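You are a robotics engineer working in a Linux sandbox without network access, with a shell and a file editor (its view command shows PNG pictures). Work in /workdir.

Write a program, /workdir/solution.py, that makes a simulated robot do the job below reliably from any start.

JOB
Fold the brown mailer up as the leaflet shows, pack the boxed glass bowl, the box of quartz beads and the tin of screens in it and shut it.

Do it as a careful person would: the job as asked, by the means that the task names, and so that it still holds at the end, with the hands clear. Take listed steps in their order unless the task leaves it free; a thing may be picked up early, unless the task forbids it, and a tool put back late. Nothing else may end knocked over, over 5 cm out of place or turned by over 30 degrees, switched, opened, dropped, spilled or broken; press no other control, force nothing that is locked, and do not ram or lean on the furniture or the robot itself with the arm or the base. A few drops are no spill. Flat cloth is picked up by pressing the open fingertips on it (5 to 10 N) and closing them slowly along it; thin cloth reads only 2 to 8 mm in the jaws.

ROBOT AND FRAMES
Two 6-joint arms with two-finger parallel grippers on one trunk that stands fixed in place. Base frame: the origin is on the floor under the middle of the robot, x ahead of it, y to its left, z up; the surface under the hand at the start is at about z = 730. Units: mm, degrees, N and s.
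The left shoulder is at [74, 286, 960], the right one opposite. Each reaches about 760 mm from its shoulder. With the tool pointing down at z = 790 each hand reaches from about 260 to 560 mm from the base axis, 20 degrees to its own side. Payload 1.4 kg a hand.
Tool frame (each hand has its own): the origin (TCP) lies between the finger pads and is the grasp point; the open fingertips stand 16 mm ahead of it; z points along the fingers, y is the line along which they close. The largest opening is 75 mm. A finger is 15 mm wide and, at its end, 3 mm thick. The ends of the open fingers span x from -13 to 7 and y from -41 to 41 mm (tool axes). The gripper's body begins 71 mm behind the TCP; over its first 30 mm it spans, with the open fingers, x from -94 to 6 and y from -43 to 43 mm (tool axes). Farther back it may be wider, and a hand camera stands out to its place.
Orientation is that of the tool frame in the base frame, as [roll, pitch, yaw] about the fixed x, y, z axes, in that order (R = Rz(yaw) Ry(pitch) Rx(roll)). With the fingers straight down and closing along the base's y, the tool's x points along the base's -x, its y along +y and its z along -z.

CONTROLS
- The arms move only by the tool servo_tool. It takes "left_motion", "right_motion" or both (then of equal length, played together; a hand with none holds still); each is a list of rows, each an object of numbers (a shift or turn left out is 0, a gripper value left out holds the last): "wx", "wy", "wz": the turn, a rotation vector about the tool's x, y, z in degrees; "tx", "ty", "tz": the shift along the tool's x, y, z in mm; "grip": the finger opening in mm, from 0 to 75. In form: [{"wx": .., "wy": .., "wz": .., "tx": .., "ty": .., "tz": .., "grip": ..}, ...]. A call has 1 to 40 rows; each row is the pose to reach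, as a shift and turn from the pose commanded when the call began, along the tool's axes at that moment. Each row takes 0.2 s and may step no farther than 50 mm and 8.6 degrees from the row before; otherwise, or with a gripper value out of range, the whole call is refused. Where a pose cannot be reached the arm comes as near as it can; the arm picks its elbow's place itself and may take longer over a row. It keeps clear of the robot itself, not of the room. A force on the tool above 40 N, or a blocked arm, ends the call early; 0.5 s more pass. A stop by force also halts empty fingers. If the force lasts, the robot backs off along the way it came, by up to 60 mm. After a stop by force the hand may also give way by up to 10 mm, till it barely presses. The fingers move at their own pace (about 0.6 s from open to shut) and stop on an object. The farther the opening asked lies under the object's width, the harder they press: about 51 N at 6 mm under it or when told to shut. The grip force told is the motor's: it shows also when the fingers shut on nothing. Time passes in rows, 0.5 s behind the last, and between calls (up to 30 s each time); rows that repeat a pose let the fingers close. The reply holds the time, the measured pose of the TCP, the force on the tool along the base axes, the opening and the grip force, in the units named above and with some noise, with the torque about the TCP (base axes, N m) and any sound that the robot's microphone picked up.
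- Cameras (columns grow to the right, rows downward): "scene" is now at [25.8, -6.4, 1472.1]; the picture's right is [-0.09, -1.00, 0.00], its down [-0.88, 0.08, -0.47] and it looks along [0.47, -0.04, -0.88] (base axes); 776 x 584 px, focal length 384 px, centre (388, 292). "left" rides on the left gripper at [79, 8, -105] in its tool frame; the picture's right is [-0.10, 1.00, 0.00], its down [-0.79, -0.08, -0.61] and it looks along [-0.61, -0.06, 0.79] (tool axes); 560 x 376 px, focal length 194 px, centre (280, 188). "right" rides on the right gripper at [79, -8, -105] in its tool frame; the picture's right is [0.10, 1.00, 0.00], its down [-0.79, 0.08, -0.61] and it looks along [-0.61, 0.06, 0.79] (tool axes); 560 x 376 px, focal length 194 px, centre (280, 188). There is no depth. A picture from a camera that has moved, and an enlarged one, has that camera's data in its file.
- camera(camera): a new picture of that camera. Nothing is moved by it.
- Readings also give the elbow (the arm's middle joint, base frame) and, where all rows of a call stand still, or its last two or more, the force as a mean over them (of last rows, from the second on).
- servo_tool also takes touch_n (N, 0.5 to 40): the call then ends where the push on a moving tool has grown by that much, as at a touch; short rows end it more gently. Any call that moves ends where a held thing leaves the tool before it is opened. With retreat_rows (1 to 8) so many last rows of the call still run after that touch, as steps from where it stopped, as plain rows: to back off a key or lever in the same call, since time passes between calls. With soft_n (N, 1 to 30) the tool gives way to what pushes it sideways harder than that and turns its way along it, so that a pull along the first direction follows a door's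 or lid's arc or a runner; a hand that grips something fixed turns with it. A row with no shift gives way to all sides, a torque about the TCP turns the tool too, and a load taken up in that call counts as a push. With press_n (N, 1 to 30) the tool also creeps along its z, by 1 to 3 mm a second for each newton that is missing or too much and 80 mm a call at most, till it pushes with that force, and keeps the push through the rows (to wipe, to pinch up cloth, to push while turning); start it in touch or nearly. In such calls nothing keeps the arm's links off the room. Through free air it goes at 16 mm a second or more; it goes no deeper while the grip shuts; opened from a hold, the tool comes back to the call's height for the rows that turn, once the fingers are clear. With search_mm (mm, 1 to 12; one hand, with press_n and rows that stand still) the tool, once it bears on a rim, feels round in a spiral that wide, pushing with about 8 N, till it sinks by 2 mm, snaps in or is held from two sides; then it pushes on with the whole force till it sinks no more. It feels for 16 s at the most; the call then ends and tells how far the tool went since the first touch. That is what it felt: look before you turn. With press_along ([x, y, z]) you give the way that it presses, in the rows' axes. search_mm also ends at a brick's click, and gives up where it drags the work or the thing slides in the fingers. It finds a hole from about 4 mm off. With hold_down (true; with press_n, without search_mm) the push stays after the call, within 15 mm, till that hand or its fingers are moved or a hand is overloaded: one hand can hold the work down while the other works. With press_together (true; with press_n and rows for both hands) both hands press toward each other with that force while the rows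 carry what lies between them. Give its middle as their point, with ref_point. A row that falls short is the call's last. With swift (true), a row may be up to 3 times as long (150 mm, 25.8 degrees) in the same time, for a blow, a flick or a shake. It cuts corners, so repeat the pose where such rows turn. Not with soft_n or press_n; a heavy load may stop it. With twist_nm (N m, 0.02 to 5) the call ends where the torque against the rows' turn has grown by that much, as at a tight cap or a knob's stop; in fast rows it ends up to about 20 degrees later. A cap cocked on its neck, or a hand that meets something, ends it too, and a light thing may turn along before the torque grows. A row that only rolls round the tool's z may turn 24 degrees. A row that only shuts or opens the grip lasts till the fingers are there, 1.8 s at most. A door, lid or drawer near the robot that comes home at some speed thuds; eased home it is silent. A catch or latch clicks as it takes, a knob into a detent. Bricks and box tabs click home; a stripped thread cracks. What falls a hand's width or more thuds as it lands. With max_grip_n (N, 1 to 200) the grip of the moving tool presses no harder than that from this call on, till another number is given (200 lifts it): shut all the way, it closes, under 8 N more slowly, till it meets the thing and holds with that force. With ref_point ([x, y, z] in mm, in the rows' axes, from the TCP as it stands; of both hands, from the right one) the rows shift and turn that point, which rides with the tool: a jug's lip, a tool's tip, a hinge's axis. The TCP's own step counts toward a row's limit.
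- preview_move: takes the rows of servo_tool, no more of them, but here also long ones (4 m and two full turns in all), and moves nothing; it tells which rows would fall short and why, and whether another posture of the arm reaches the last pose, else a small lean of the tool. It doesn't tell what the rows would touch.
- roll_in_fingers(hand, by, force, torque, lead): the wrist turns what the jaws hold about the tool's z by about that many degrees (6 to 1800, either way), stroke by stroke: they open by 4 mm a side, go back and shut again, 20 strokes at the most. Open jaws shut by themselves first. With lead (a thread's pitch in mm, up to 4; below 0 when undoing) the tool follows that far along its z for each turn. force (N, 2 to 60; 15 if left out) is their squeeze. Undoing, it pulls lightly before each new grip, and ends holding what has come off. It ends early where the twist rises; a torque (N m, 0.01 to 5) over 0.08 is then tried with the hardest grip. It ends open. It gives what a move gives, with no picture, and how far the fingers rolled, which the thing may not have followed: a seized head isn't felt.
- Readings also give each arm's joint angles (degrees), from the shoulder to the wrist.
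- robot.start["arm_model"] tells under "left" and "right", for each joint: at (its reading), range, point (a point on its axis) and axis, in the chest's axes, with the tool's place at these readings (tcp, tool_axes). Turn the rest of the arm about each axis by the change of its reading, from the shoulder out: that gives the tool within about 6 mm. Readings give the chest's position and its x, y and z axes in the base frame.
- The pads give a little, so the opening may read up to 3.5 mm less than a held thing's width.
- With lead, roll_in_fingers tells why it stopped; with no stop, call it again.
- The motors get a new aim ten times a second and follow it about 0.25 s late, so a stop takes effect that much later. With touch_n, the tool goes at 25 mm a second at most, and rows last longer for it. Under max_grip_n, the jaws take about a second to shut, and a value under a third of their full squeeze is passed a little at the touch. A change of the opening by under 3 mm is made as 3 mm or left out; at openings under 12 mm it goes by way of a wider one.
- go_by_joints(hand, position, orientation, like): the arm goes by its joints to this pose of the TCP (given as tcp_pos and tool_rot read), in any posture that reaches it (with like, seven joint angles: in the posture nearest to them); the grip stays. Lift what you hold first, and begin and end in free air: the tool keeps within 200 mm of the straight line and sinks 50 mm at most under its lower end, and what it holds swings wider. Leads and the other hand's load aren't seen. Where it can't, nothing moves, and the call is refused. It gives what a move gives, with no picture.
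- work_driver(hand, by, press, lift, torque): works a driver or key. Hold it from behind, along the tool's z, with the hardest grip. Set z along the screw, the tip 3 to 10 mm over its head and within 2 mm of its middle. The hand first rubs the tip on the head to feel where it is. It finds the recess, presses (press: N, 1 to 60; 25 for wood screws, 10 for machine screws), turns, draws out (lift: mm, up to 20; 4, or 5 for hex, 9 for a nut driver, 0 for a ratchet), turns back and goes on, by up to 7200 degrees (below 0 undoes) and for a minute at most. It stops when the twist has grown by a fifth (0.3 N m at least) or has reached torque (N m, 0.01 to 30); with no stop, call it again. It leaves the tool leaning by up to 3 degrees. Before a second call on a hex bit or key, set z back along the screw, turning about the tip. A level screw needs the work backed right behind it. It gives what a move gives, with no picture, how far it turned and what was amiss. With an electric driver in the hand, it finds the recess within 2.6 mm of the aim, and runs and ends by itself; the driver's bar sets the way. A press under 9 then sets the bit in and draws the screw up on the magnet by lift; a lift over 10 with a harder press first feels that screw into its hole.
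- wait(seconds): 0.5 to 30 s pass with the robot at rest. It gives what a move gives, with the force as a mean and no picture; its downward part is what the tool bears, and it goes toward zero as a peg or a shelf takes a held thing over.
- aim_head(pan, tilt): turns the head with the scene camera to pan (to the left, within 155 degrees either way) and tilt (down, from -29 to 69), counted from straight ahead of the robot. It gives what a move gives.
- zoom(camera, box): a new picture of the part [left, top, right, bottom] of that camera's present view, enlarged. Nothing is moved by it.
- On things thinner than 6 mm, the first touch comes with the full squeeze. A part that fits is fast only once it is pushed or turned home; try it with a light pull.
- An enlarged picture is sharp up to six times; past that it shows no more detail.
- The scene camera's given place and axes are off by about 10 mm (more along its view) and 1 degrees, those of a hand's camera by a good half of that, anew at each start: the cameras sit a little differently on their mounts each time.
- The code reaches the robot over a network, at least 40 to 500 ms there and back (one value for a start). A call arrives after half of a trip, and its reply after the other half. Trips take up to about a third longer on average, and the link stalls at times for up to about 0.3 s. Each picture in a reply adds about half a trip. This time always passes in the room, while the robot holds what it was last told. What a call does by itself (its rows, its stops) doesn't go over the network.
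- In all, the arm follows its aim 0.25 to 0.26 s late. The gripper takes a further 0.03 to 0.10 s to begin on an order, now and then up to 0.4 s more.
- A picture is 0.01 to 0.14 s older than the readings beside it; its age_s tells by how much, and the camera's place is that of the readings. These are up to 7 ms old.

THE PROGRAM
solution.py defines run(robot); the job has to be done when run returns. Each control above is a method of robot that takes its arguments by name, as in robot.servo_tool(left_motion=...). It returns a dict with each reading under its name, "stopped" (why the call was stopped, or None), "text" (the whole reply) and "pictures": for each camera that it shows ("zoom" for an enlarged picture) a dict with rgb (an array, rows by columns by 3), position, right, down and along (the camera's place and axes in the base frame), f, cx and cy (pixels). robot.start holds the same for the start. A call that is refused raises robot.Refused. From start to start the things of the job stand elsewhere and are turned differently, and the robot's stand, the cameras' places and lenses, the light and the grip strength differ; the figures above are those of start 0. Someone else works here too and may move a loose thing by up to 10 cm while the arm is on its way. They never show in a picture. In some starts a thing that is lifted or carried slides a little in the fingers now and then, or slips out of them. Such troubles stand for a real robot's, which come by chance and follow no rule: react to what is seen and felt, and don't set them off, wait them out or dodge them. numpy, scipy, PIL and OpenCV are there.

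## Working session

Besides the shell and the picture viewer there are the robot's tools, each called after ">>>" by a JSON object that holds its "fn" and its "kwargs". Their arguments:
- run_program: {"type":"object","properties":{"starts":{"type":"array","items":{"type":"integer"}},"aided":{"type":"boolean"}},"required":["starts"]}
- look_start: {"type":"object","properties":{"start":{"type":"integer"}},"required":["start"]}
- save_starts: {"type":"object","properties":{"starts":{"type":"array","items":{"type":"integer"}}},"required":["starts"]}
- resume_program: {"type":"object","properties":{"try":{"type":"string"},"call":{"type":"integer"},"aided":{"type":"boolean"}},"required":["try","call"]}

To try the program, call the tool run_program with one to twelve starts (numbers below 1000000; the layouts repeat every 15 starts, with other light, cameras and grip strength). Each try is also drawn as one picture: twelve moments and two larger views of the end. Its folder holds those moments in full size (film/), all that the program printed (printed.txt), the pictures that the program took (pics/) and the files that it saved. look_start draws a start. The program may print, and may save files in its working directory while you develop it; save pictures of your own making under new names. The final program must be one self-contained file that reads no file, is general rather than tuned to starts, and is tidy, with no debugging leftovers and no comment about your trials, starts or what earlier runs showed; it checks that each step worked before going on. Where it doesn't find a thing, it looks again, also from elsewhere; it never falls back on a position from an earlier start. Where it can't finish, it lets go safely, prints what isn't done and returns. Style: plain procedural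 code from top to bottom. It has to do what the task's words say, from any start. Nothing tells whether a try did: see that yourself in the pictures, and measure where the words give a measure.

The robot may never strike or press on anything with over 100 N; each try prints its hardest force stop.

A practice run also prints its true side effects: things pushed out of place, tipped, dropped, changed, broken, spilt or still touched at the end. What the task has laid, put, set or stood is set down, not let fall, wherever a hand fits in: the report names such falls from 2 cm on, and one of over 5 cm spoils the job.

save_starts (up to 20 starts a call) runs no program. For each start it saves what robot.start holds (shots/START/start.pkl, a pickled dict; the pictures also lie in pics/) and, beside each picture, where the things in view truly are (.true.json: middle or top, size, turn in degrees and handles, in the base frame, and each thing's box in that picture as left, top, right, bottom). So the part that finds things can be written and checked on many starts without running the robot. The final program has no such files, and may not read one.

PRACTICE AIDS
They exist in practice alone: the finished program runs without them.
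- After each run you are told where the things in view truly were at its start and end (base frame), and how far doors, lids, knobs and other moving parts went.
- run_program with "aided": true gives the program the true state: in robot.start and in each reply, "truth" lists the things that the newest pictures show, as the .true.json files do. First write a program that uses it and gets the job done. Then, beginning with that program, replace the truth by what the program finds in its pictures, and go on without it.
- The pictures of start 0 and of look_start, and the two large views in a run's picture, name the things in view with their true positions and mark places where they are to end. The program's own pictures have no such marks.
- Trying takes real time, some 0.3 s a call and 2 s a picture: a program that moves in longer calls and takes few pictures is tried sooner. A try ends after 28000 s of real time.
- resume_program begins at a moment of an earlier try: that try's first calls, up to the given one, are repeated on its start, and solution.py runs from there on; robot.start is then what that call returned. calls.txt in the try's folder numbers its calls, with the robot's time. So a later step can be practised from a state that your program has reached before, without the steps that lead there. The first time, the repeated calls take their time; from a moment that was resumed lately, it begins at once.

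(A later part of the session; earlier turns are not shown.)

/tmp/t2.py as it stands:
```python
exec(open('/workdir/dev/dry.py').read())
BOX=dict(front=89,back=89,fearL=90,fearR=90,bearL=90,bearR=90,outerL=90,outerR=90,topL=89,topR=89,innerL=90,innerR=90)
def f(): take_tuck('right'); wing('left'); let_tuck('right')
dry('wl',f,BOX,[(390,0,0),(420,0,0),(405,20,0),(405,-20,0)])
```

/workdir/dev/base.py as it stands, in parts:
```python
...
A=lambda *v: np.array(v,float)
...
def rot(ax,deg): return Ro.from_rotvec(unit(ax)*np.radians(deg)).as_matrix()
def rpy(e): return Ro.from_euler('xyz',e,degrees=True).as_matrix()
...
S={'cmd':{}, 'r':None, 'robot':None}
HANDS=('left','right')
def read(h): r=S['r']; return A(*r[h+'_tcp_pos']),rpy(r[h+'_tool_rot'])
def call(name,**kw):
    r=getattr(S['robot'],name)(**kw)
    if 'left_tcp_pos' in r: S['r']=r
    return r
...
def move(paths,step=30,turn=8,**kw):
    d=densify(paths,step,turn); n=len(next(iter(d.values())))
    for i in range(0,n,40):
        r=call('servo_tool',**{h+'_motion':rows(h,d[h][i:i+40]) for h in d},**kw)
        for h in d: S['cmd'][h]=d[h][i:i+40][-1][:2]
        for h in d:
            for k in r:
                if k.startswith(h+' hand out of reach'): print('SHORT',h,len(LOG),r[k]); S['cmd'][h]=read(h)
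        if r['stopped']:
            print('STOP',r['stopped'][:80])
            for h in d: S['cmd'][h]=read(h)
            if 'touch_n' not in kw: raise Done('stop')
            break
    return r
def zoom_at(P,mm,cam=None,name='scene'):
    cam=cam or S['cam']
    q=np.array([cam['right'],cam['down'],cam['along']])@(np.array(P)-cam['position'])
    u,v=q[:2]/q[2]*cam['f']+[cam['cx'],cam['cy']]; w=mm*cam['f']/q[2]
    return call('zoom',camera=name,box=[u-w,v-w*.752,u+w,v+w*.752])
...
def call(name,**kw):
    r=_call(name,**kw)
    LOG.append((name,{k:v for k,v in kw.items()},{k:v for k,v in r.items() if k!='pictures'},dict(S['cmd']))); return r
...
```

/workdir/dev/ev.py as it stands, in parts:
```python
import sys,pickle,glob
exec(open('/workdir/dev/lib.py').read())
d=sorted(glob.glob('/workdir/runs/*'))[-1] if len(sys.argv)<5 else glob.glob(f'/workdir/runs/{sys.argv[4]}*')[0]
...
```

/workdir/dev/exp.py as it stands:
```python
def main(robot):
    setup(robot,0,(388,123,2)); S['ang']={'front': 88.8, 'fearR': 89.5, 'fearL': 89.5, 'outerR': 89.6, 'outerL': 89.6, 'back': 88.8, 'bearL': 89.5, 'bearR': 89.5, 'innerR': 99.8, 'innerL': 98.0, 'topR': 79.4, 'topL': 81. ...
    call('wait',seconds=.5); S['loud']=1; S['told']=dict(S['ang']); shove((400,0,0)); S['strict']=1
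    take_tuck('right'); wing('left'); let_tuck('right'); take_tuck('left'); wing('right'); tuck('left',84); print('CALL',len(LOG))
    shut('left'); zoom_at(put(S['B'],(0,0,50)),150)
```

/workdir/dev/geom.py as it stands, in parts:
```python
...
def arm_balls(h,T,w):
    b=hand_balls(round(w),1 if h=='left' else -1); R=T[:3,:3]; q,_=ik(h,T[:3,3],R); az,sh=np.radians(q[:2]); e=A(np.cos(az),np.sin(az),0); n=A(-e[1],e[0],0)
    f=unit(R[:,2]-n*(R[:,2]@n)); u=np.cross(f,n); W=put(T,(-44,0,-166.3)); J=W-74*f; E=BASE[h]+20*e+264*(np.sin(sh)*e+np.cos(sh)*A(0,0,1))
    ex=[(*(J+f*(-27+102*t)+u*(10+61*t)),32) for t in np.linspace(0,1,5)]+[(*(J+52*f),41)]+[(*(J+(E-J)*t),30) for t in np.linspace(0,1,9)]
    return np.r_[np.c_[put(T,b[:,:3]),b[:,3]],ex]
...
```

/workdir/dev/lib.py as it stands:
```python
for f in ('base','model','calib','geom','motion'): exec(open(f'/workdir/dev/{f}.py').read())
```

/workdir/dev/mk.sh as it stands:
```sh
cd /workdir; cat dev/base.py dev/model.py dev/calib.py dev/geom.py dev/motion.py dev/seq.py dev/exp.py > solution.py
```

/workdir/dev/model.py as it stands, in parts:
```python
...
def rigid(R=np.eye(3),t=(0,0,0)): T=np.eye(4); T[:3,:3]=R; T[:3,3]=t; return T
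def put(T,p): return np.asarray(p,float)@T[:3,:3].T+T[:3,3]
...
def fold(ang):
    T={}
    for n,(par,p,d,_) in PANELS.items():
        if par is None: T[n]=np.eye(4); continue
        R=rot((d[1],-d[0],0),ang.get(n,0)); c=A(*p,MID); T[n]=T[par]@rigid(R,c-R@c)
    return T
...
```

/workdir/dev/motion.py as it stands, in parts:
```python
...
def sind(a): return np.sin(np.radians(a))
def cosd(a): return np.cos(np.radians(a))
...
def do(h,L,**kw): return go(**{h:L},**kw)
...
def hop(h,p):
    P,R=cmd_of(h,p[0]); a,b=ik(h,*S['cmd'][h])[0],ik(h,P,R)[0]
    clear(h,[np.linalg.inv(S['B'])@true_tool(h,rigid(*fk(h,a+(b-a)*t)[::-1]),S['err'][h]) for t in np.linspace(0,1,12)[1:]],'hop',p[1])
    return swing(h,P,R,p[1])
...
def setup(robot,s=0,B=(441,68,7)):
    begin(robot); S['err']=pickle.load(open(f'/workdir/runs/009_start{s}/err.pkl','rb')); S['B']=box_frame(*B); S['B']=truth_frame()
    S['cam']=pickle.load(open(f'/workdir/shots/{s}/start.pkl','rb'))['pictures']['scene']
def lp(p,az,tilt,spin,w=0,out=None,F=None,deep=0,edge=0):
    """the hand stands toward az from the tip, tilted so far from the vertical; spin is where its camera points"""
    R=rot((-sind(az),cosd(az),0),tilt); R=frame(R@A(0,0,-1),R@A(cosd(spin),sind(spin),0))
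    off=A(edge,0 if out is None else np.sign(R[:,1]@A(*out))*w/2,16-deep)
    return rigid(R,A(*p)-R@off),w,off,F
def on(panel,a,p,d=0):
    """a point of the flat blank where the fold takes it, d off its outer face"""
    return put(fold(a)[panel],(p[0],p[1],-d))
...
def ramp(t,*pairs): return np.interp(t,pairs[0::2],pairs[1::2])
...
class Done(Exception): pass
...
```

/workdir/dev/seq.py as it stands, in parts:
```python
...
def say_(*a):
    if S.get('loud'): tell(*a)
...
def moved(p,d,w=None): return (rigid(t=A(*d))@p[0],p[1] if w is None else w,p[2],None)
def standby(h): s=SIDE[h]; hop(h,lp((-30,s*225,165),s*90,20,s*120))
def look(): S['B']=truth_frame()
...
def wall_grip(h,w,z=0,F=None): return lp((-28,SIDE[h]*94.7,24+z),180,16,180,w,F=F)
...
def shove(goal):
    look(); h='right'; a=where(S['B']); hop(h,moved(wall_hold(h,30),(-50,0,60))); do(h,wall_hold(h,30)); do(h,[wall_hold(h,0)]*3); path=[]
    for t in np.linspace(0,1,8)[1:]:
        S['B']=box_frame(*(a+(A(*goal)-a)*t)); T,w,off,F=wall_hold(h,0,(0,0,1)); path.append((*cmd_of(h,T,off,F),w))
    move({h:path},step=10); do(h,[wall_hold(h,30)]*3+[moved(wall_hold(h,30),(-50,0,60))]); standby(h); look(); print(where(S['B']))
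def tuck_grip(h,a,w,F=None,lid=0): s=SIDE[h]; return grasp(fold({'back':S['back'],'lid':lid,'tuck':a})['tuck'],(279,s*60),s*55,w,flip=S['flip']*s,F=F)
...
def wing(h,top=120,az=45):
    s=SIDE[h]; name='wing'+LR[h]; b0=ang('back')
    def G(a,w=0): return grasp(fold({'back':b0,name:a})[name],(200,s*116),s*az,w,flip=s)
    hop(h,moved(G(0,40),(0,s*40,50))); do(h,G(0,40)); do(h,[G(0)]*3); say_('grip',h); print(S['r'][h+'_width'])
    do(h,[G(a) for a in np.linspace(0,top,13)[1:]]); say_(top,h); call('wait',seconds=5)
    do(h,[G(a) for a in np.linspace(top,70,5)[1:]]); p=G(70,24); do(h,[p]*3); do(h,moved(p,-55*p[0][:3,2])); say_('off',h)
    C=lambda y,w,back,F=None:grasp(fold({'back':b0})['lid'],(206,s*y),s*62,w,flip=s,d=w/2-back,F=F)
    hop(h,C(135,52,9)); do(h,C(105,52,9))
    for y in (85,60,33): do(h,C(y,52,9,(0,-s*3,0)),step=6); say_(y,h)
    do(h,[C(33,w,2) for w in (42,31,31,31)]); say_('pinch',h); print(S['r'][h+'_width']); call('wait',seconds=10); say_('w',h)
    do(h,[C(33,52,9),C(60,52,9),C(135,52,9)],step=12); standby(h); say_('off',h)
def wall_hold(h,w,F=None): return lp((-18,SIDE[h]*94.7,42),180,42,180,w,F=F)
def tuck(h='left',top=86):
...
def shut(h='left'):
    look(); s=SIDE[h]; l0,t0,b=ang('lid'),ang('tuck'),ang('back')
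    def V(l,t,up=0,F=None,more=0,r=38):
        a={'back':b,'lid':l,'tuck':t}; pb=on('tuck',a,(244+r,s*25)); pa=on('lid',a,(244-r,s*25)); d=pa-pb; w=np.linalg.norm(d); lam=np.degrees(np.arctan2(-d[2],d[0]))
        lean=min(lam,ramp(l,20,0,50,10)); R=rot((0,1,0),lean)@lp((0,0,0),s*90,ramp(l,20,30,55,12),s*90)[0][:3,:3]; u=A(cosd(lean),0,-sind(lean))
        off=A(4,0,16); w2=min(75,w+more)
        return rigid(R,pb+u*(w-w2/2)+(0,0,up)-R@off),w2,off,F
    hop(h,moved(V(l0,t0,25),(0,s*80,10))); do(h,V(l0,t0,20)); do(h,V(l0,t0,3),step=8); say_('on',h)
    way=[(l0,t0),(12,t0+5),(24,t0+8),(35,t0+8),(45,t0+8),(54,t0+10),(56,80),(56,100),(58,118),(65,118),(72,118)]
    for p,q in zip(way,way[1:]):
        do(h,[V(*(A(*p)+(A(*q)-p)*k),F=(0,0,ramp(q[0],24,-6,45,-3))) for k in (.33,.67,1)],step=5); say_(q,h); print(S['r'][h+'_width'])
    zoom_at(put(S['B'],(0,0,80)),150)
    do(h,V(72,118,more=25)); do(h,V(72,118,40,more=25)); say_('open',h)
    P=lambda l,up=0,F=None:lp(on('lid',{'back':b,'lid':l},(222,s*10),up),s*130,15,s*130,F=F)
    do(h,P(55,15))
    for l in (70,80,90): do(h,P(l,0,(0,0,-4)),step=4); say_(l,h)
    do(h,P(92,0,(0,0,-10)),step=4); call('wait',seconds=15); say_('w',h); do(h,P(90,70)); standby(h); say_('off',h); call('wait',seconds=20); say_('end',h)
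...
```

>>> {"fn": "resume_program", "kwargs": {"try": "075_start0", "call": 251, "aided": true}}

```text
start 0: the program ran to its end; ended at 709 s after 17 calls; force stops 0; side effects: none; picture: runs/076_start0/film.png
truly, at the start (base frame, mm): brown mailer middle [441.0, 68.0, 731.0], turned -83.0 degrees; boxed glass bowl middle [322.0, -175.0, 742.0], turned 13.0 degrees; brown mailer inside top [445.0, 68.0, 733.0], turned -83.0 degrees; box of quartz beads middle [299.0, -296.0, 739.0], turned -43.0 degrees; tin of screens middle [421.0, -313.0, 739.0], turned -63.0 degrees; brown mailer front wall middle [349.0, 57.0, 731.0], turned to 0.0 degrees (shut 90.0, open 0.0); brown mailer right front ear middle [364.0, -65.0, 731.0], turned to -0.0 degrees (shut 90.0, open 0.0); brown mailer left front ear middle [336.0, 178.0, 731.0], turned to -0.0 degrees (shut 90.0, open 0.0); brown mailer right inner wall middle [464.0, -130.0, 731.0], turned to 0.0 degrees (shut 90.0, open 0.0); brown mailer right wall top middle [460.0, -96.0, 731.0], turned to 0.0 degrees (shut 90.0, open 0.0); brown mailer right outer wall middle [456.0, -62.0, 731.0], turned to 0.0 degrees (shut 90.0, open 0.0); brown mailer left outer wall middle [426.0, 197.0, 731.0], turned to 0.0 degrees (shut 90.0, open 0.0); brown mailer left wall top middle [422.0, 231.0, 731.0], turned to 0.0 degrees (shut 90.0, open 0.0); mailer leaflet middle [649.0, -285.0, 863.0], turned -90.0 degrees; brown mailer back wall middle [534.0, 78.0, 731.0], turned to -0.0 degrees (shut 90.0, open 0.0); brown mailer left inner wall middle [418.0, 265.0, 731.0], turned to 0.0 degrees (shut 90.0, open 0.0)
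truly, at the end (base frame, mm): brown mailer middle [518.0, 136.0, 731.0], turned -13.0 degrees; boxed glass bowl middle [569.0, 121.0, 745.0], turned 77.0 degrees; brown mailer inside top [519.0, 140.0, 733.0], turned -13.0 degrees; box of quartz beads middle [469.0, 144.0, 742.0], turned 76.0 degrees; tin of screens middle [519.0, 132.0, 742.0], turned 159.0 degrees; brown mailer left lid wing middle [424.0, 221.0, 855.0], turned to -0.7 degrees (shut 90.0, open 0.0); brown mailer left wall top middle [425.0, 157.0, 795.0], turned to 89.2 degrees (shut 90.0, open 0.0); brown mailer lid middle [532.0, 196.0, 854.0], turned to 0.7 degrees (shut 90.0, open 0.0); brown mailer left outer wall middle [422.0, 158.0, 763.0], turned to 89.6 degrees (shut 90.0, open 0.0); brown mailer tuck flap middle [532.0, 196.0, 942.0], turned to -1.3 degrees (shut 90.0, open 0.0); brown mailer left inner wall middle [429.0, 157.0, 764.0], turned to 90.1 degrees (shut 90.0, open 0.0); brown mailer back wall middle [532.0, 196.0, 763.0], turned to 89.7 degrees (shut 90.0, open 0.0); brown mailer front wall middle [504.0, 75.0, 763.0], turned to 89.4 degrees (shut 90.0, open 0.0); brown mailer right lid wing middle [639.0, 170.0, 855.0], turned to 0.0 degrees (shut 90.0, open 0.0); brown mailer right wall top middle [611.0, 114.0, 795.0], turned to 87.9 degrees (shut 90.0, open 0.0); brown mailer right inner wall middle [607.0, 115.0, 764.0], turned to 91.4 degrees (shut 90.0, open 0.0)
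truly, parts that move: brown mailer front wall turns from 90 (shut) to 0 (open) degrees: 0 at the start, 0 to 89.4 on the way, 89.4 at the end; brown mailer right front ear turns from 90 (shut) to 0 (open) degrees: -0 at the start, -0 to 89.6 on the way, 89.5 at the end; brown mailer left front ear turns from 90 (shut) to 0 (open) degrees: -0 at the start, -0 to -0 on the way, -0 at the end; brown mailer right inner wall turns from 90 (shut) to 0 (open) degrees: 0 at the start, 0 to 99.8 on the way, 91.4 at the end; brown mailer right wall top turns from 90 (shut) to 0 (open) degrees: 0 at the start, 0 to 87.9 on the way, 87.9 at the end; brown mailer right outer wall turns from 90 (shut) to 0 (open) degrees: 0 at the start, 0 to 89.7 on the way, 89.6 at the end; brown mailer left outer wall turns from 90 (shut) to 0 (open) degrees: 0 at the start, 0 to 89.6 on the way, 89.6 at the end; brown mailer left wall top turns from 90 (shut) to 0 (open) degrees: 0 at the start, 0 to 89.2 on the way, 89.2 at the end
SHORT right 3 row 1 (row 1: the arm would meet the robot's body; short by 11.0 mm and 0.0 degrees)
SHORT right 4 row 1 (row 1: the arm would meet the robot's body; short by 22.0 mm and 0.0 degrees)
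SHORT right 5 row 1 (row 1: the arm would meet the robot's body; short by 10.0 mm and 0.0 degrees)
SHORT right 6 row 1 (row 1: the arm would meet the robot's body; short by 28.0 mm and 0.0 degrees)
[384.7 123.    1.6]
SHORT right 8 row 29 (row 29: joint 6 at its end (1 is at the shoulder); short by 5.0 mm and 3.0 degrees)
MARGIN right -13 [ 26.  33.  93.  22.  49. 131.]
SHORT right 9 row 1 (row 1: joint 6 at its end (1 is at the shoulder); short by 18.0 mm and 1.0 degrees)
MARGIN right -13 [ 26.  33.  93.  22.  49. 131.]
SHORT right 10 row 1 (row 1: joint 6 at its end (1 is at the shoulder); short by 19.0 mm and 1.0 degrees)
tuck grip r [  64. -111.  254.] F [-2. -0.  1.] innerL=90 box[385, 123, 731],1,0 
0.0
grip l [ 62. 118. 139.] F [ 5.  2. -0.] lid=1 box[385, 123, 732],1,0 
2.0
MOVED 14 [385, 123] 1 -> [549, 177] 108 ['wing:557', 'do:320', 'go:318']
120 l [ 40.  71. 142.] F [-3.  3. -1.] wingL=11 box[549, 177, 733],108,1 
MOVED 16 [549, 177] 108 -> [518, 135] 77 ['wing:558', 'do:320', 'go:318']
gave up box shoved 17 ([518, 136, 731], -13, 0)
```

```bash
cd /workdir; python3 - <<'E'
s=open('dev/seq.py').read()
s=s.replace("hop(h,moved(wall_hold(h,30),(-50,0,60))); do(h,wall_hold(h,30)); do(h,[wall_hold(h,0)]*3); path=[]","hop(h,moved(wall_grip(h,30),(-15,0,70))); do(h,wall_grip(h,30,10)); do(h,[wall_grip(h,0,10)]*3); path=[]")
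s=s.replace("T,w,off,F=wall_hold(h,0,(0,0,1))","T,w,off,F=wall_grip(h,0,10,(0,0,1))").replace("do(h,[wall_hold(h,30)]*3+[moved(wall_hold(h,30),(-50,0,60))]); standby(h); look()","do(h,[wall_grip(h,30,10)]*3+[moved(wall_grip(h,30),(-15,0,70))]); standby(h); look()")
s=s.replace("do(h,moved(p,-55*p[0][:3,2])); say_('off',h)\n    C=","do(h,moved(p,-65*p[0][:3,2])); say_('off',h)\n    C=")
open('dev/seq.py','w').write(s)
E
sh dev/mk.sh; python3 - <<'E'
exec(open('/workdir/dev/lib.py').read())
import glob
for d in sorted(glob.glob('/workdir/runs/*/log.pkl')):
    L=pickle.load(open(d,'rb'))
    for i,(n,kw,r,c) in enumerate(L):
        for k in r:
            if 'out of reach' in k and 'body' in r[k]:
                h=k.split()[0]; T=rigid(rpy(r[h+'_tool_rot']),r[h+'_tcp_pos']); b=arm_balls(h,T,30); g=np.hypot(np.maximum(b[:,0]-150,0),np.maximum(b[:,2]-893,0))-b[:,3]; j=g.argmin()
                print(d[14:17],i+1,h,A(*r[h+'_tcp_pos']).round(),'W',put(T,(-44,0,-166.3)).round(),'gap',round(g[j]),j-len(b),b[j].round(),r[k][-32:-16])
E
```

```text
053 87 left [252. 255. 806.] W [228. 280. 974.] gap -5 -17 [159. 348. 868.  14.] short by 4.0 mm 
053 88 left [253. 255. 805.] W [229. 280. 973.] gap -5 -17 [159. 347. 867.  14.] short by 6.0 mm 
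053 89 left [253. 255. 805.] W [229. 280. 973.] gap -5 -17 [159. 347. 867.  14.] short by 6.0 mm 
053 90 left [253. 255. 805.] W [229. 279. 973.] gap -5 -17 [159. 347. 868.  14.] short by 6.0 mm 
053 91 left [255. 254. 803.] W [230. 279. 971.] gap -3 -17 [161. 347. 865.  14.] short by 4.0 mm 
053 93 left [255. 254. 803.] W [230. 279. 971.] gap -3 -17 [161. 347. 865.  14.] hort by 25.0 mm 
060 37 left [240. 214. 914.] W [ 188.  237. 1077.] gap 54 -17 [132. 300. 961.  14.] short by 7.0 mm 
060 38 left [240. 214. 914.] W [ 188.  237. 1077.] gap 54 -17 [132. 300. 961.  14.] short by 5.0 mm 
060 40 left [240. 214. 915.] W [ 188.  237. 1077.] gap 54 -17 [132. 300. 961.  14.] short by 8.0 mm 
060 44 left [212. 266. 894.] W [ 196.  315. 1058.] gap 41 -16 [114. 361. 948.  14.] hort by 15.0 mm 
060 47 left [214. 262. 895.] W [ 198.  311. 1059.] gap 42 -16 [115. 356. 949.  14.] hort by 17.0 mm 
064 50 right [233.  66. 765.] W [184.  18. 923.] gap 11 -30 [189.  27. 910.  31.] short by 9.0 mm 
075 36 right [315.  33. 839.] W [237.  25. 992.] gap 7 -17 [171.  17. 863.  14.] hort by 11.0 mm 
076 3 right [314.  31. 840.] W [234.  24. 993.] gap 5 -17 [169.  16. 864.  14.] hort by 11.0 mm 
076 4 right [314.  31. 840.] W [234.  24. 993.] gap 5 -17 [169.  16. 864.  14.] hort by 22.0 mm 
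076 5 right [313.  31. 840.] W [234.  25. 993.] gap 5 -17 [169.  16. 864.  14.] hort by 10.0 mm 
076 6 right [314.  31. 840.] W [235.  24. 992.] gap 6 -17 [170.  16. 864.  14.] hort by 28.0 mm 
```

>>> {"fn": "resume_program", "kwargs": {"try": "075_start0", "call": 251, "aided": true}}

```text
start 0: the program ran to its end; ended at 876 s after 73 calls; force stops 0; side effects: spares mailer lid is still touched; spares mailer flap is still touched; picture: runs/077_start0/film.png
truly, at the start (base frame, mm): brown mailer middle [441.0, 68.0, 731.0], turned -83.0 degrees; boxed glass bowl middle [322.0, -175.0, 742.0], turned 13.0 degrees; brown mailer inside top [445.0, 68.0, 733.0], turned -83.0 degrees; box of quartz beads middle [299.0, -296.0, 739.0], turned -43.0 degrees; tin of screens middle [421.0, -313.0, 739.0], turned -63.0 degrees; brown mailer front wall middle [349.0, 57.0, 731.0], turned to 0.0 degrees (shut 90.0, open 0.0); brown mailer right front ear middle [364.0, -65.0, 731.0], turned to -0.0 degrees (shut 90.0, open 0.0); brown mailer left front ear middle [336.0, 178.0, 731.0], turned to -0.0 degrees (shut 90.0, open 0.0); brown mailer right inner wall middle [464.0, -130.0, 731.0], turned to 0.0 degrees (shut 90.0, open 0.0); brown mailer right wall top middle [460.0, -96.0, 731.0], turned to 0.0 degrees (shut 90.0, open 0.0); brown mailer right outer wall middle [456.0, -62.0, 731.0], turned to 0.0 degrees (shut 90.0, open 0.0); brown mailer left outer wall middle [426.0, 197.0, 731.0], turned to 0.0 degrees (shut 90.0, open 0.0); brown mailer left wall top middle [422.0, 231.0, 731.0], turned to 0.0 degrees (shut 90.0, open 0.0); mailer leaflet middle [649.0, -285.0, 863.0], turned -90.0 degrees; brown mailer back wall middle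 [534.0, 78.0, 731.0], turned to -0.0 degrees (shut 90.0, open 0.0); brown mailer left inner wall middle [418.0, 265.0, 731.0], turned to 0.0 degrees (shut 90.0, open 0.0)
truly, at the end (base frame, mm): brown mailer middle [372.0, 8.0, 731.0], turned -86.0 degrees; boxed glass bowl middle [372.0, -47.0, 745.0], turned 3.0 degrees; brown mailer inside top [376.0, 8.0, 733.0], turned -86.0 degrees; box of quartz beads middle [366.0, 57.0, 742.0], turned 3.0 degrees; tin of screens middle [369.0, 6.0, 742.0], turned 86.0 degrees; brown mailer lid middle [422.0, 11.0, 854.0], turned to 8.1 degrees (shut 90.0, open 0.0); brown mailer tuck flap middle [388.0, 9.0, 927.0], turned to 50.1 degrees (shut 90.0, open 0.0); brown mailer left lid wing middle [396.0, 110.0, 851.0], turned to 56.1 degrees (shut 90.0, open 0.0); brown mailer left wall top middle [365.0, 103.0, 795.0], turned to 89.0 degrees (shut 90.0, open 0.0); brown mailer back wall middle [432.0, 12.0, 763.0], turned to 91.2 degrees (shut 90.0, open 0.0); brown mailer left inner wall middle [366.0, 99.0, 764.0], turned to 90.3 degrees (shut 90.0, open 0.0); brown mailer right lid wing middle [409.0, -90.0, 851.0], turned to 56.7 degrees (shut 90.0, open 0.0); brown mailer left outer wall middle [365.0, 106.0, 763.0], turned to 89.6 degrees (shut 90.0, open 0.0); brown mailer front wall middle [310.0, 4.0, 763.0], turned to 89.7 degrees (shut 90.0, open 0.0); brown mailer right wall top middle [378.0, -87.0, 795.0], turned to 88.5 degrees (shut 90.0, open 0.0); brown mailer right inner wall middle [377.0, -83.0, 764.0], turned to 90.8 degrees (shut 90.0, open 0.0)
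truly, parts that move: brown mailer front wall turns from 90 (shut) to 0 (open) degrees: 0 at the start, 0 to 89.7 on the way, 89.7 at the end; brown mailer right front ear turns from 90 (shut) to 0 (open) degrees: -0 at the start, -0 to 89.5 on the way, 89.5 at the end; brown mailer left front ear turns from 90 (shut) to 0 (open) degrees: -0 at the start, -0 to -0 on the way, -0 at the end; brown mailer right inner wall turns from 90 (shut) to 0 (open) degrees: 0 at the start, 0 to 93.1 on the way, 90.8 at the end; brown mailer right wall top turns from 90 (shut) to 0 (open) degrees: 0 at the start, 0 to 88.5 on the way, 88.5 at the end; brown mailer right outer wall turns from 90 (shut) to 0 (open) degrees: 0 at the start, 0 to 89.6 on the way, 89.6 at the end; brown mailer left outer wall turns from 90 (shut) to 0 (open) degrees: 0 at the start, 0 to 89.6 on the way, 89.6 at the end; brown mailer left wall top turns from 90 (shut) to 0 (open) degrees: 0 at the start, 0 to 89.2 on the way, 89 at the end
MOVED 5 [385, 123] 1 -> [401, 11] 0 ['run:406', 'main:595', 'shove:547']
[400.9   9.1  -0.5]
tuck grip r [ 63. -63. 223.] F [ 2. -1.  1.] innerL=90 lid=1 box[400, 10, 732],-1,0 
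2.0
grip l [ 61. 117. 140.] F [-5. -1.  0.]  
2.0
MOVED 14 [400, 10] -1 -> [396, 9] -1 ['wing:557', 'do:320', 'go:318']
120 l [ 35.  72. 141.] F [-3.  4. -3.] lid=-2 wingL=118 tuck=2 box[396, 9, 732],-1,0 
off l [ -4. 113. 189.] F [ 4. -2. -0.] wingL=69 box[397, 9, 732],-1,0 
85 l [ 44.  82. 150.] F [ 6.  3. -1.] wingL=99  
60 l [ 42.  56. 151.] F [ 6.  2. -1.] wingL=125  
33 l [ 42.  29. 152.] F [-4. -0. -1.] wingL=71 box[398, 9, 732],-1,0 
pinch l [ 50.  32. 150.] F [-4. -0.  0.] tuck=0 box[397, 9, 732],-1,0 
31.2
w l [ 50.  32. 150.] F [-3.  0.  1.]  
off l [-30. 224. 165.] F [ 6.  0. -0.] wingL=56  
tuck grip l [ 61.  60. 222.] F [-2. -1.  0.] lid=1 box[396, 10, 732],-1,0 
2.0
grip r [  60. -119.  143.] F [ 4. -0.  3.] box[395, 10, 732],-2,0 
2.0
120 r [ 36. -72. 144.] F [-4. -3.  1.] wingR=118 lid=-2 tuck=3 box[394, 11, 732],-1,0 
off r [  -9. -112.  188.] F [ 3.  2. -0.] wingR=68 tuck=1 box[395, 11, 732],-1,0 
85 r [ 44. -84. 152.] F [-0. -2.  1.] wingR=96 box[395, 11, 731],-1,0 
60 r [ 42. -57. 155.] F [ 0. -1.  2.] wingR=124 lid=-0  
33 r [ 44. -29. 155.] F [-5. -1.  1.] wingR=71  
pinch r [ 50. -35. 150.] F [-3. -1.  0.] box[394, 11, 731],-2,0 
30.4
w r [ 50. -35. 150.] F [-2.  0.  1.]  
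off r [ -32. -226.  166.] F [ 5.  0. -0.] wingR=56  
hold r [-20. -95.  43.] F [3. 3. 6.] innerR=93 box[394, 9, 732],-2,0 
20 l [ 48.  59. 220.] F [4. 1. 1.] tuck=17  
45 l [ 37.  60. 212.] F [ 1. -1.  1.] tuck=43 box[394, 9, 731],-2,0 
70 l [ 27.  60. 198.] F [-1.  1.  4.] tuck=68 box[394, 9, 732],-2,0 
84 l [ 25.  60. 189.] F [-0.  1.  4.] tuck=83 box[394, 9, 732],-1,0 
w l [ 25.  60. 189.] F [-1.  0.  2.]  
off l [-31. 225. 166.] F [-2.  0. -1.] tuck=48  
CALL 65
on l [ 70.  25. 215.] F [ 7. -3.  2.] box[394, 9, 731],-1,0 
(12, 53.3) l [ 38.  27. 195.] F [ 8. -2.  4.] back=91 lid=11 tuck=60  
70.8
(24, 56.3) l [ 14.  28. 178.] F [ 7. -2.  3.] lid=19 tuck=71 box[393, 10, 733],-1,1 
67.6
(35, 56.3) l [ -7.  27. 160.] F [-5.  4. -1.] innerR=91 lid=16 tuck=59 box[391, 10, 731],-1,0 
68.0
MOVED 72 [391, 10] -1 -> [372, 8] 4 ['shut:581', 'do:320', 'go:318']
(45, 56.3) l [-19.  25. 143.] F [-3.  4.  5.] lid=13 tuck=48 box[372, 8, 731],4,0 
68.2
STOP stopped in row 6 (left hand): the held thing left the tool; the commanded pose i
gave up stop
```

```bash
cd /workdir; python3 - <<'E'
s=open('dev/seq.py').read()
s=s.replace("(206,s*y),s*62,w,flip=s","(189,s*y),s*68,w,flip=s").replace("C(33,","C(36,").replace("(85,60,33)","(85,60,36)")
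open('dev/seq.py','w').write(s)
s=open('dev/base.py').read()
s=s.replace("if 'touch_n' not in kw: raise Done('stop')","if 'touch_n' not in kw and 'held thing' not in r['stopped']: raise Done('stop')")
open('dev/base.py','w').write(s)
E
sh dev/mk.sh;  python3 /tmp/t2.py
```

```text
wl  (390, 0, 0)  hop left 11 [] wingL=-2@9/11
wl  (420, 0, 0)  hop left 11 [] wingL=-2@9/11
wl  (405, 20, 0)  r:q6=8@1  hop left 11 [] wingL=-2@9/11
wl  (405, -20, 0)  hop left 11 [] wingL=-3@8/11
```

>>> {"fn": "resume_program", "kwargs": {"try": "075_start0", "call": 251, "aided": true}}

```text
start 0: the program ran to its end; ended at 884 s after 75 calls; force stops 0; side effects: spares mailer lid is still touched; spares mailer flap is still touched; picture: runs/078_start0/film.png
truly, at the start (base frame, mm): brown mailer middle [441.0, 68.0, 731.0], turned -83.0 degrees; boxed glass bowl middle [322.0, -175.0, 742.0], turned 13.0 degrees; brown mailer inside top [445.0, 68.0, 733.0], turned -83.0 degrees; box of quartz beads middle [299.0, -296.0, 739.0], turned -43.0 degrees; tin of screens middle [421.0, -313.0, 739.0], turned -63.0 degrees; brown mailer front wall middle [349.0, 57.0, 731.0], turned to 0.0 degrees (shut 90.0, open 0.0); brown mailer right front ear middle [364.0, -65.0, 731.0], turned to -0.0 degrees (shut 90.0, open 0.0); brown mailer left front ear middle [336.0, 178.0, 731.0], turned to -0.0 degrees (shut 90.0, open 0.0); brown mailer right inner wall middle [464.0, -130.0, 731.0], turned to 0.0 degrees (shut 90.0, open 0.0); brown mailer right wall top middle [460.0, -96.0, 731.0], turned to 0.0 degrees (shut 90.0, open 0.0); brown mailer right outer wall middle [456.0, -62.0, 731.0], turned to 0.0 degrees (shut 90.0, open 0.0); brown mailer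 left outer wall middle [426.0, 197.0, 731.0], turned to 0.0 degrees (shut 90.0, open 0.0); brown mailer left wall top middle [422.0, 231.0, 731.0], turned to 0.0 degrees (shut 90.0, open 0.0); mailer leaflet middle [649.0, -285.0, 863.0], turned -90.0 degrees; brown mailer back wall middle [534.0, 78.0, 731.0], turned to -0.0 degrees (shut 90.0, open 0.0); brown mailer left inner wall middle [418.0, 265.0, 731.0], turned to 0.0 degrees (shut 90.0, open 0.0)
truly, at the end (base frame, mm): brown mailer middle [353.0, 10.0, 732.0], turned -90.0 degrees; boxed glass bowl middle [352.0, -46.0, 745.0], turned 0.0 degrees; brown mailer inside top [357.0, 10.0, 733.0], turned -90.0 degrees; box of quartz beads middle [351.0, 62.0, 742.0], turned 1.0 degrees; tin of screens middle [350.0, 11.0, 742.0], turned 82.0 degrees; brown mailer lid middle [395.0, 10.0, 852.0], turned to 16.3 degrees (shut 90.0, open 0.0); brown mailer tuck flap middle [349.0, 10.0, 909.0], turned to 71.7 degrees (shut 90.0, open 0.0); brown mailer left lid wing middle [375.0, 109.0, 847.0], turned to 59.2 degrees (shut 90.0, open 0.0); brown mailer left wall top middle [353.0, 105.0, 795.0], turned to 89.5 degrees (shut 90.0, open 0.0); brown mailer back wall middle [414.0, 10.0, 763.0], turned to 91.2 degrees (shut 90.0, open 0.0); brown mailer left inner wall middle [353.0, 101.0, 764.0], turned to 89.9 degrees (shut 90.0, open 0.0); brown mailer left outer wall middle [353.0, 108.0, 763.0], turned to 89.6 degrees (shut 90.0, open 0.0); brown mailer front wall middle [292.0, 10.0, 763.0], turned to 89.7 degrees (shut 90.0, open 0.0); brown mailer left front ear middle [319.0, 105.0, 762.0], turned to 89.5 degrees (shut 90.0, open 0.0); brown mailer right lid wing middle [376.0, -88.0, 847.0], turned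 to 60.3 degrees (shut 90.0, open 0.0); brown mailer right wall top middle [354.0, -85.0, 795.0], turned to 89.4 degrees (shut 90.0, open 0.0)
truly, parts that move: brown mailer front wall turns from 90 (shut) to 0 (open) degrees: 0 at the start, 0 to 89.7 on the way, 89.7 at the end; brown mailer right front ear turns from 90 (shut) to 0 (open) degrees: -0 at the start, -0 to 89.6 on the way, 89.5 at the end; brown mailer left front ear turns from 90 (shut) to 0 (open) degrees: -0 at the start, -0 to 89.5 on the way, 89.5 at the end; brown mailer right inner wall turns from 90 (shut) to 0 (open) degrees: 0 at the start, 0 to 92.3 on the way, 90 at the end; brown mailer right wall top turns from 90 (shut) to 0 (open) degrees: 0 at the start, 0 to 89.4 on the way, 89.4 at the end; brown mailer right outer wall turns from 90 (shut) to 0 (open) degrees: 0 at the start, 0 to 89.7 on the way, 89.6 at the end; brown mailer left outer wall turns from 90 (shut) to 0 (open) degrees: 0 at the start, 0 to 89.6 on the way, 89.6 at the end; brown mailer left wall top turns from 90 (shut) to 0 (open) degrees: 0 at the start, 0 to 89.5 on the way, 89.5 at the end
18']
off l [-30. 223. 164.] F [ 1.  1. -0.] lid=0 wingL=58 box[402, 16, 734],-1,1 
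tuck grip l [ 61.  60. 221.] F [-2. -1.  1.] box[401, 17, 732],-2,0 
2.0
grip r [  60. -119.  143.] F [-1. -0.  2.] box[400, 17, 732],-2,0 
2.0
120 r [ 36. -71. 144.] F [-4. -4. -0.] wingR=118 lid=-1 tuck=2 box[400, 18, 732],-2,0 
off r [ -10. -113.  187.] F [4. 2. 0.] wingR=69 box[401, 17, 731],-2,0 
85 r [ 43. -84. 135.] F [-1. -1. -1.] wingR=95 tuck=1  
60 r [ 42. -59. 138.] F [-1. -2.  2.] wingR=123  
36 r [ 40. -34. 136.] F [-7. -3.  2.] wingR=118  
MOVED 47 [401, 17] -2 -> [406, 12] 2 ['wing:562', 'do:320', 'go:318']
pinch r [ 51. -37. 135.] F [-6.  2.  2.] wingR=124 lid=0 tuck=-1 box[406, 12, 732],2,0 
44.4
w r [ 51. -37. 135.] F [-5.  3.  2.] box[406, 12, 731],2,0 
MOVED 49 [406, 12] 2 -> [401, 8] -2 ['wing:563', 'do:320', 'go:318']
off r [ -33. -225.  166.] F [ 3. -1. -1.] wingR=59 box[401, 9, 734],-2,1 
hold r [-21. -99.  42.] F [1. 2. 5.] box[400, 11, 733],-2,1 
20 l [ 48.  58. 220.] F [3. 1. 2.] lid=2 tuck=17  
45 l [ 37.  59. 212.] F [ 3. -4.  0.] tuck=43  
70 l [ 28.  59. 198.] F [-1. -1.  3.] tuck=68 box[400, 12, 733],-3,1 
84 l [ 26.  59. 189.] F [-1. -3.  3.] tuck=82 box[399, 13, 733],-3,1 
w l [ 26.  59. 189.] F [-2. -2.  2.]  
off l [-31. 225. 166.] F [-5.  0. -1.] tuck=48 box[397, 14, 732],-3,1 
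CALL 65
on l [ 67.  23. 215.] F [ 8. -3.  2.] box[397, 14, 731],-3,0 
(12, 52.8) l [ 37.  27. 195.] F [ 7. -2.  3.] back=91 lid=11 tuck=59 box[397, 14, 731],-2,0 
70.8
(24, 55.8) l [ 13.  27. 179.] F [-4.  2.  0.] lid=19 tuck=69 box[396, 14, 733],-2,1 
67.6
(35, 55.8) l [ -9.  26. 161.] F [1. 0. 4.] tuck=85  
67.8
MOVED 72 [396, 14] -2 -> [391, 14] -2 ['shut:581', 'do:320', 'go:318']
(45, 55.8) l [-14.  26. 147.] F [-1.  2. 14.] tuck=81 box[391, 14, 731],-2,0 
69.4
STOP stopped in row 6 (left hand): the held thing left the tool; the commanded pose i
(54, 57.8) l [ -1.  26. 126.] F [-0.  0.  1.] innerR=90 topR=89 lid=17 tuck=101  stopped in row 6 (left hand): the held thing left the tool; the commanded pose is now the 
67.4
MOVED 74 [391, 14] -2 -> [374, 9] -1 ['shut:581', 'do:320', 'go:318']
STOP stopped in row 10 (left hand): the held thing left the tool; the commanded pose 
(56, 80) l [ -6.  20. 119.] F [-0.  1.  0.] lid=12 tuck=62 box[374, 9, 731],-1,0 stopped in row 10 (left hand): the held thing left the tool; the commanded pose is now the
58.2
MOVED 75 [374, 9] -1 -> [353, 10] 0 ['shut:581', 'do:320', 'go:318']
gave up box shoved 75 ([353, 10, 732], -90, 0)
```

```bash
cd /workdir; python3 - <<'E'
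s=open('dev/seq.py').read()
a=s.index("    for y in (85,60,36)"); b=s.index("def wall_hold")
s=s[:a]+'''    for y,w,back in ((85,48,8),(72,41,6),(62,33,4),(50,27,2),(37,27,2)): do(h,C(y,w,back,(0,-s*3,0)),step=5); say_(y,h)
    print(S['r'][h+'_width']); call('wait',seconds=10); say_('w',h)
    do(h,[C(50,27,2),C(62,37,5),C(75,48,8),C(135,52,9)],step=12); standby(h); say_('off',h)
'''+s[b:]
open('dev/seq.py','w').write(s)
E
sh dev/mk.sh
```

```text
(no output)
```

>>> {"fn": "resume_program", "kwargs": {"try": "075_start0", "call": 251, "aided": true}}

```text
start 0: the program ran to its end; ended at 893 s after 84 calls; force stops 0; side effects: spares mailer flap is still touched; picture: runs/079_start0/film.png
truly, at the start (base frame, mm): brown mailer middle [441.0, 68.0, 731.0], turned -83.0 degrees; boxed glass bowl middle [322.0, -175.0, 742.0], turned 13.0 degrees; brown mailer inside top [445.0, 68.0, 733.0], turned -83.0 degrees; box of quartz beads middle [299.0, -296.0, 739.0], turned -43.0 degrees; tin of screens middle [421.0, -313.0, 739.0], turned -63.0 degrees; brown mailer front wall middle [349.0, 57.0, 731.0], turned to 0.0 degrees (shut 90.0, open 0.0); brown mailer right front ear middle [364.0, -65.0, 731.0], turned to -0.0 degrees (shut 90.0, open 0.0); brown mailer left front ear middle [336.0, 178.0, 731.0], turned to -0.0 degrees (shut 90.0, open 0.0); brown mailer right inner wall middle [464.0, -130.0, 731.0], turned to 0.0 degrees (shut 90.0, open 0.0); brown mailer right wall top middle [460.0, -96.0, 731.0], turned to 0.0 degrees (shut 90.0, open 0.0); brown mailer right outer wall middle [456.0, -62.0, 731.0], turned to 0.0 degrees (shut 90.0, open 0.0); brown mailer left outer wall middle [426.0, 197.0, 731.0], turned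 to 0.0 degrees (shut 90.0, open 0.0); brown mailer left wall top middle [422.0, 231.0, 731.0], turned to 0.0 degrees (shut 90.0, open 0.0); mailer leaflet middle [649.0, -285.0, 863.0], turned -90.0 degrees; brown mailer back wall middle [534.0, 78.0, 731.0], turned to -0.0 degrees (shut 90.0, open 0.0); brown mailer left inner wall middle [418.0, 265.0, 731.0], turned to 0.0 degrees (shut 90.0, open 0.0)
truly, at the end (base frame, mm): brown mailer middle [450.0, 12.0, 731.0], turned -97.0 degrees; boxed glass bowl middle [438.0, -42.0, 745.0], turned -6.0 degrees; box of quartz beads middle [449.0, 67.0, 742.0], turned -7.0 degrees; tin of screens middle [440.0, 16.0, 742.0], turned 76.0 degrees; brown mailer tuck flap middle [391.0, 19.0, 865.0], turned to 50.4 degrees (shut 90.0, open 0.0); brown mailer lid middle [464.0, 10.0, 832.0], turned to 49.9 degrees (shut 90.0, open 0.0); brown mailer left lid wing middle [459.0, 99.0, 815.0], turned to 88.8 degrees (shut 90.0, open 0.0); brown mailer front wall middle [389.0, 19.0, 763.0], turned to 89.7 degrees (shut 90.0, open 0.0); brown mailer left wall top middle [462.0, 106.0, 795.0], turned to 89.0 degrees (shut 90.0, open 0.0); brown mailer right lid wing middle [438.0, -74.0, 815.0], turned to 91.6 degrees (shut 90.0, open 0.0); brown mailer left inner wall middle [461.0, 102.0, 764.0], turned to 90.4 degrees (shut 90.0, open 0.0); brown mailer left outer wall middle [462.0, 110.0, 763.0], turned to 89.6 degrees (shut 90.0, open 0.0); brown mailer right wall top middle [438.0, -83.0, 795.0], turned to 87.2 degrees (shut 90.0, open 0.0); brown mailer right front ear middle [404.0, -78.0, 762.0], turned to 89.5 degrees (shut 90.0, open 0.0); brown mailer back wall middle [511.0, 4.0, 763.0], turned to 90.8 degrees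 (shut 90.0, open 0.0); brown mailer right inner wall middle [439.0, -79.0, 764.0], turned to 92.2 degrees (shut 90.0, open 0.0)
truly, parts that move: brown mailer front wall turns from 90 (shut) to 0 (open) degrees: 0 at the start, 0 to 89.7 on the way, 89.7 at the end; brown mailer right front ear turns from 90 (shut) to 0 (open) degrees: -0 at the start, -0 to 89.5 on the way, 89.5 at the end; brown mailer left front ear turns from 90 (shut) to 0 (open) degrees: -0 at the start, -0 to -0 on the way, -0 at the end; brown mailer right inner wall turns from 90 (shut) to 0 (open) degrees: 0 at the start, 0 to 93 on the way, 92.2 at the end; brown mailer right wall top turns from 90 (shut) to 0 (open) degrees: 0 at the start, 0 to 88.1 on the way, 87.2 at the end; brown mailer right outer wall turns from 90 (shut) to 0 (open) degrees: 0 at the start, 0 to 89.6 on the way, 89.6 at the end; brown mailer left outer wall turns from 90 (shut) to 0 (open) degrees: 0 at the start, 0 to 89.6 on the way, 89.6 at the end; brown mailer left wall top turns from 90 (shut) to 0 (open) degrees: 0 at the start, 0 to 89.2 on the way, 89 at the end
x[406, 24, 736],-1,3 
tuck grip l [ 60.  60. 220.] F [-0. -1.  0.] box[405, 24, 732],-3,0 
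2.0
grip r [  60. -119.  144.] F [-0. -1.  2.] box[404, 24, 731],-3,0 
2.0
120 r [ 36. -70. 145.] F [-5. -2.  4.] wingR=118 lid=-1 tuck=3 box[405, 26, 732],-2,0 
off r [  -8. -114.  189.] F [ 4.  3. -0.] wingR=69 tuck=1 box[406, 25, 732],-2,0 
85 r [ 46. -85. 136.] F [-4. -1.  1.] wingR=94 lid=0 box[405, 25, 731],-2,0 
72 r [ 44. -72. 136.] F [-4. -2.  2.] wingR=110  
62 r [ 46. -63. 136.] F [-0. -3.  1.] wingR=127 box[405, 26, 732],-2,0 
50 r [ 48. -50. 135.] F [-4. -3.  0.] wingR=145 box[404, 27, 731],-3,0 
37 r [ 48. -37. 135.] F [-5. -2.  0.] wingR=155 box[403, 27, 732],-3,0 
25.2
w r [ 48. -36. 135.] F [-3. -2.  1.] box[404, 27, 731],-2,0 
off r [ -34. -226.  167.] F [-4. -2. -2.] wingR=92 box[404, 25, 731],-3,0 
hold r [-19. -96.  43.] F [2. 4. 8.] box[403, 23, 732],-2,0 
20 l [ 48.  59. 218.] F [4. 1. 1.] tuck=17 box[403, 23, 731],-2,0 
45 l [ 36.  59. 211.] F [ 4.  1. -0.] tuck=42  
70 l [ 26.  59. 198.] F [-2.  1.  0.] tuck=67 box[403, 23, 732],-2,0 
84 l [ 26.  60. 189.] F [-2. -1.  3.] tuck=82  
w l [ 26.  60. 189.] F [-1. -2.  3.] box[403, 23, 731],-2,0 
off l [-30. 225. 166.] F [-2. -0. -0.] tuck=48 box[403, 23, 732],-2,0 
CALL 67
on l [ 67.  25. 215.] F [ 7. -3.  1.] box[403, 23, 731],-2,0 
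(12, 52.7) l [ 38.  28. 195.] F [-6.  2. -1.] back=91 lid=11 tuck=60 box[403, 23, 732],-2,0 
70.2
(24, 55.7) l [ 11.  28. 178.] F [1. 1. 3.] lid=23 tuck=62  
70.2
(35, 55.7) l [ -9.  27. 161.] F [1. 1. 3.] lid=31 wingL=86 tuck=65 box[403, 23, 733],-2,2 
70.2
(45, 55.7) l [-25.  26. 140.] F [-5.  4.  1.] lid=41 wingL=88 tuck=63 box[403, 23, 732],-2,0 
70.2
(54, 57.7) l [-39.  26. 119.] F [ 4. -2.  2.] lid=52 tuck=59 box[403, 23, 731],-2,0 
67.6
(56, 80) l [-43.  27. 108.] F [ 4. -3.  1.] lid=59 tuck=63 box[404, 23, 731],-2,0 
60.0
MOVED 77 [404, 23] -2 -> [412, 22] -4 ['shut:581', 'do:320', 'go:318']
(56, 100) l [-40.  27. 103.] F [ 2. -3.  1.] lid=64 box[412, 22, 731],-4,0 
51.4
MOVED 78 [412, 22] -4 -> [423, 20] -6 ['shut:581', 'do:320', 'go:318']
(58, 118) l [-35.  28.  95.] F [ 3. -3. -0.] lid=68 box[423, 20, 731],-6,0 
41.6
(65, 118) l [-38.  28.  85.] F [ 1. -2.  2.] lid=74 tuck=61  
41.6
(72, 118) l [-40.  27.  73.] F [ 0. -0.  4.] lid=80 box[424, 19, 731],-6,0 
41.4
open l [-42.  26. 109.] F [ 1.  1. -2.] lid=66 tuck=54 box[425, 19, 731],-6,0 
MOVED 84 [425, 19] -6 -> [450, 12] -7 ['shut:585', 'do:320', 'go:318']
gave up box shoved 84 ([450, 12, 731], -97, 0)
```

```bash
cd /workdir; head -22 runs/079_start0/printed.txt | cut -c1-150; python3 - <<'E'
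s=open('dev/seq.py').read()
a=s.index("    def V(l,t,up"); b=s.index("    zoom_at(put(S['B'],(0,0,80))")
s=s[:a]+'''    def V(l,t,up=0,F=None,more=0,r=40):
        a={'back':b,'lid':l,'tuck':t}; pb=on('tuck',a,(244+r,s*20)); pa=on('lid',a,(244-r,s*20)); n=fold(a)['lid'][:3,2]
        lean=ramp(l,30,0,72,-30); R=rot((0,1,0),lean)@lp((0,0,0),s*90,ramp(l,10,30,55,12),s*90)[0][:3,:3]; u=A(cosd(lean),0,-sind(lean))
        w=min(75,(pa-pb)@n/(u@n)+more); off=A(4,0,16)
        return rigid(R,pb+u*w/2+(0,0,up)-R@off),w,off,F
    hop(h,moved(V(l0,t0,25,more=16),(0,s*80,10))); do(h,V(l0,t0,25,more=16)); do(h,V(l0,t0,3,more=12),step=8); say_('on',h)
    way=[(l0,t0),(l0,80),(l0,100),(l0,118),(15,118),(30,118),(45,118),(58,118),(65,118),(72,118)]
    for p,q in zip(way,way[1:]):
        do(h,[V(l,t,F=(0,0,ramp(l,24,-5,45,-3)),more=ramp(t,50,12,110,0)) for l,t in np.linspace(p,q,4)[1:]],step=5); say_(q,h); print(S['r'][h+'_width'])
'''+s[b:]
s=s.replace("    do(h,V(72,118,more=25)); do(h,V(72,118,40,more=25)); say_('open',h)","    p=V(72,118); do(h,[moved(p,(-12,0,8),p[1]+25)]*2); say_('open',h); do(h,moved(p,(-25,0,70),p[1]+25)); say_('up',h)")
s=s.replace("do(h,P(55,15))","do(h,moved(P(60),(0,0,40))); do(h,P(60,5))")
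open('dev/seq.py','w').write(s)
E
cat > dev/exp.py <<'E'
def main(robot):
    setup(robot,0,(403,23,-2)); S['ang']={'front': 88.8, 'fearR': 89.5, 'fearL': 89.5, 'outerR': 89.6, 'outerL': 89.6, 'back': 88.8, 'bearL': 89.5, 'bearR': 89.5, 'innerR': 90, 'innerL': 90.0, 'topR': 89.4, 'topL': 89.3,'wingL':86,'wingR':92,'tuck':48}
    call('wait',seconds=.5); S['loud']=1; S['told']=dict(S['ang']); S['strict']=1
    shut('left'); zoom_at(put(S['B'],(0,0,50)),150)
E
sh dev/mk.sh
```

```text
MOVED 5 [385, 123] 1 -> [401, 11] 0 ['run:406', 'main:595', 'shove:547']
[400.9   9.1  -0.7]
tuck grip r [ 63. -62. 225.] F [ 1. -0.  1.] innerL=90 lid=1 box[401, 9, 731],-1,0 
2.0
grip l [ 62. 117. 141.] F [4. 1. 2.]  
2.0
MOVED 14 [401, 9] -1 -> [398, 9] -1 ['wing:557', 'do:320', 'go:318']
120 l [ 36.  72. 142.] F [-4.  4.  0.] lid=-1 wingL=118 tuck=2 box[398, 9, 731],-1,0 
off l [ -4. 112. 190.] F [ 4. -1.  0.] wingL=69  
85 l [ 45.  83. 134.] F [-3.  2. -0.] wingL=98  
72 l [ 46.  70. 134.] F [ 3.  3. -1.] wingL=118  
62 l [ 47.  60. 135.] F [ 2.  3. -0.] wingL=133  
50 l [ 49.  47. 134.] F [-4.  1.  0.] wingL=150 box[398, 8, 731],-1,0 
37 l [ 49.  33. 135.] F [-4.  1.  0.] wingL=154 box[399, 9, 732],-1,0 
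27.2
w l [ 49.  33. 135.] F [-0.  1.  0.] box[399, 9, 731],-1,0 
MOVED 27 [399, 9] -1 -> [408, 25] -2 ['wing:563', 'do:320', 'go:318']
off l [-30. 224. 167.] F [ 6.  1. -1.] lid=1 wingL=79 tuck=-1 box[406, 24, 736],-1,3 
tuck grip l [ 60.  60. 220.] F [-0. -1.  0.] box[405, 24, 732],-3,0 
2.0
grip r [  60. -119.  144.] F [-0. -1.  2.] box[404, 24, 731],-3,0 
2.0
```

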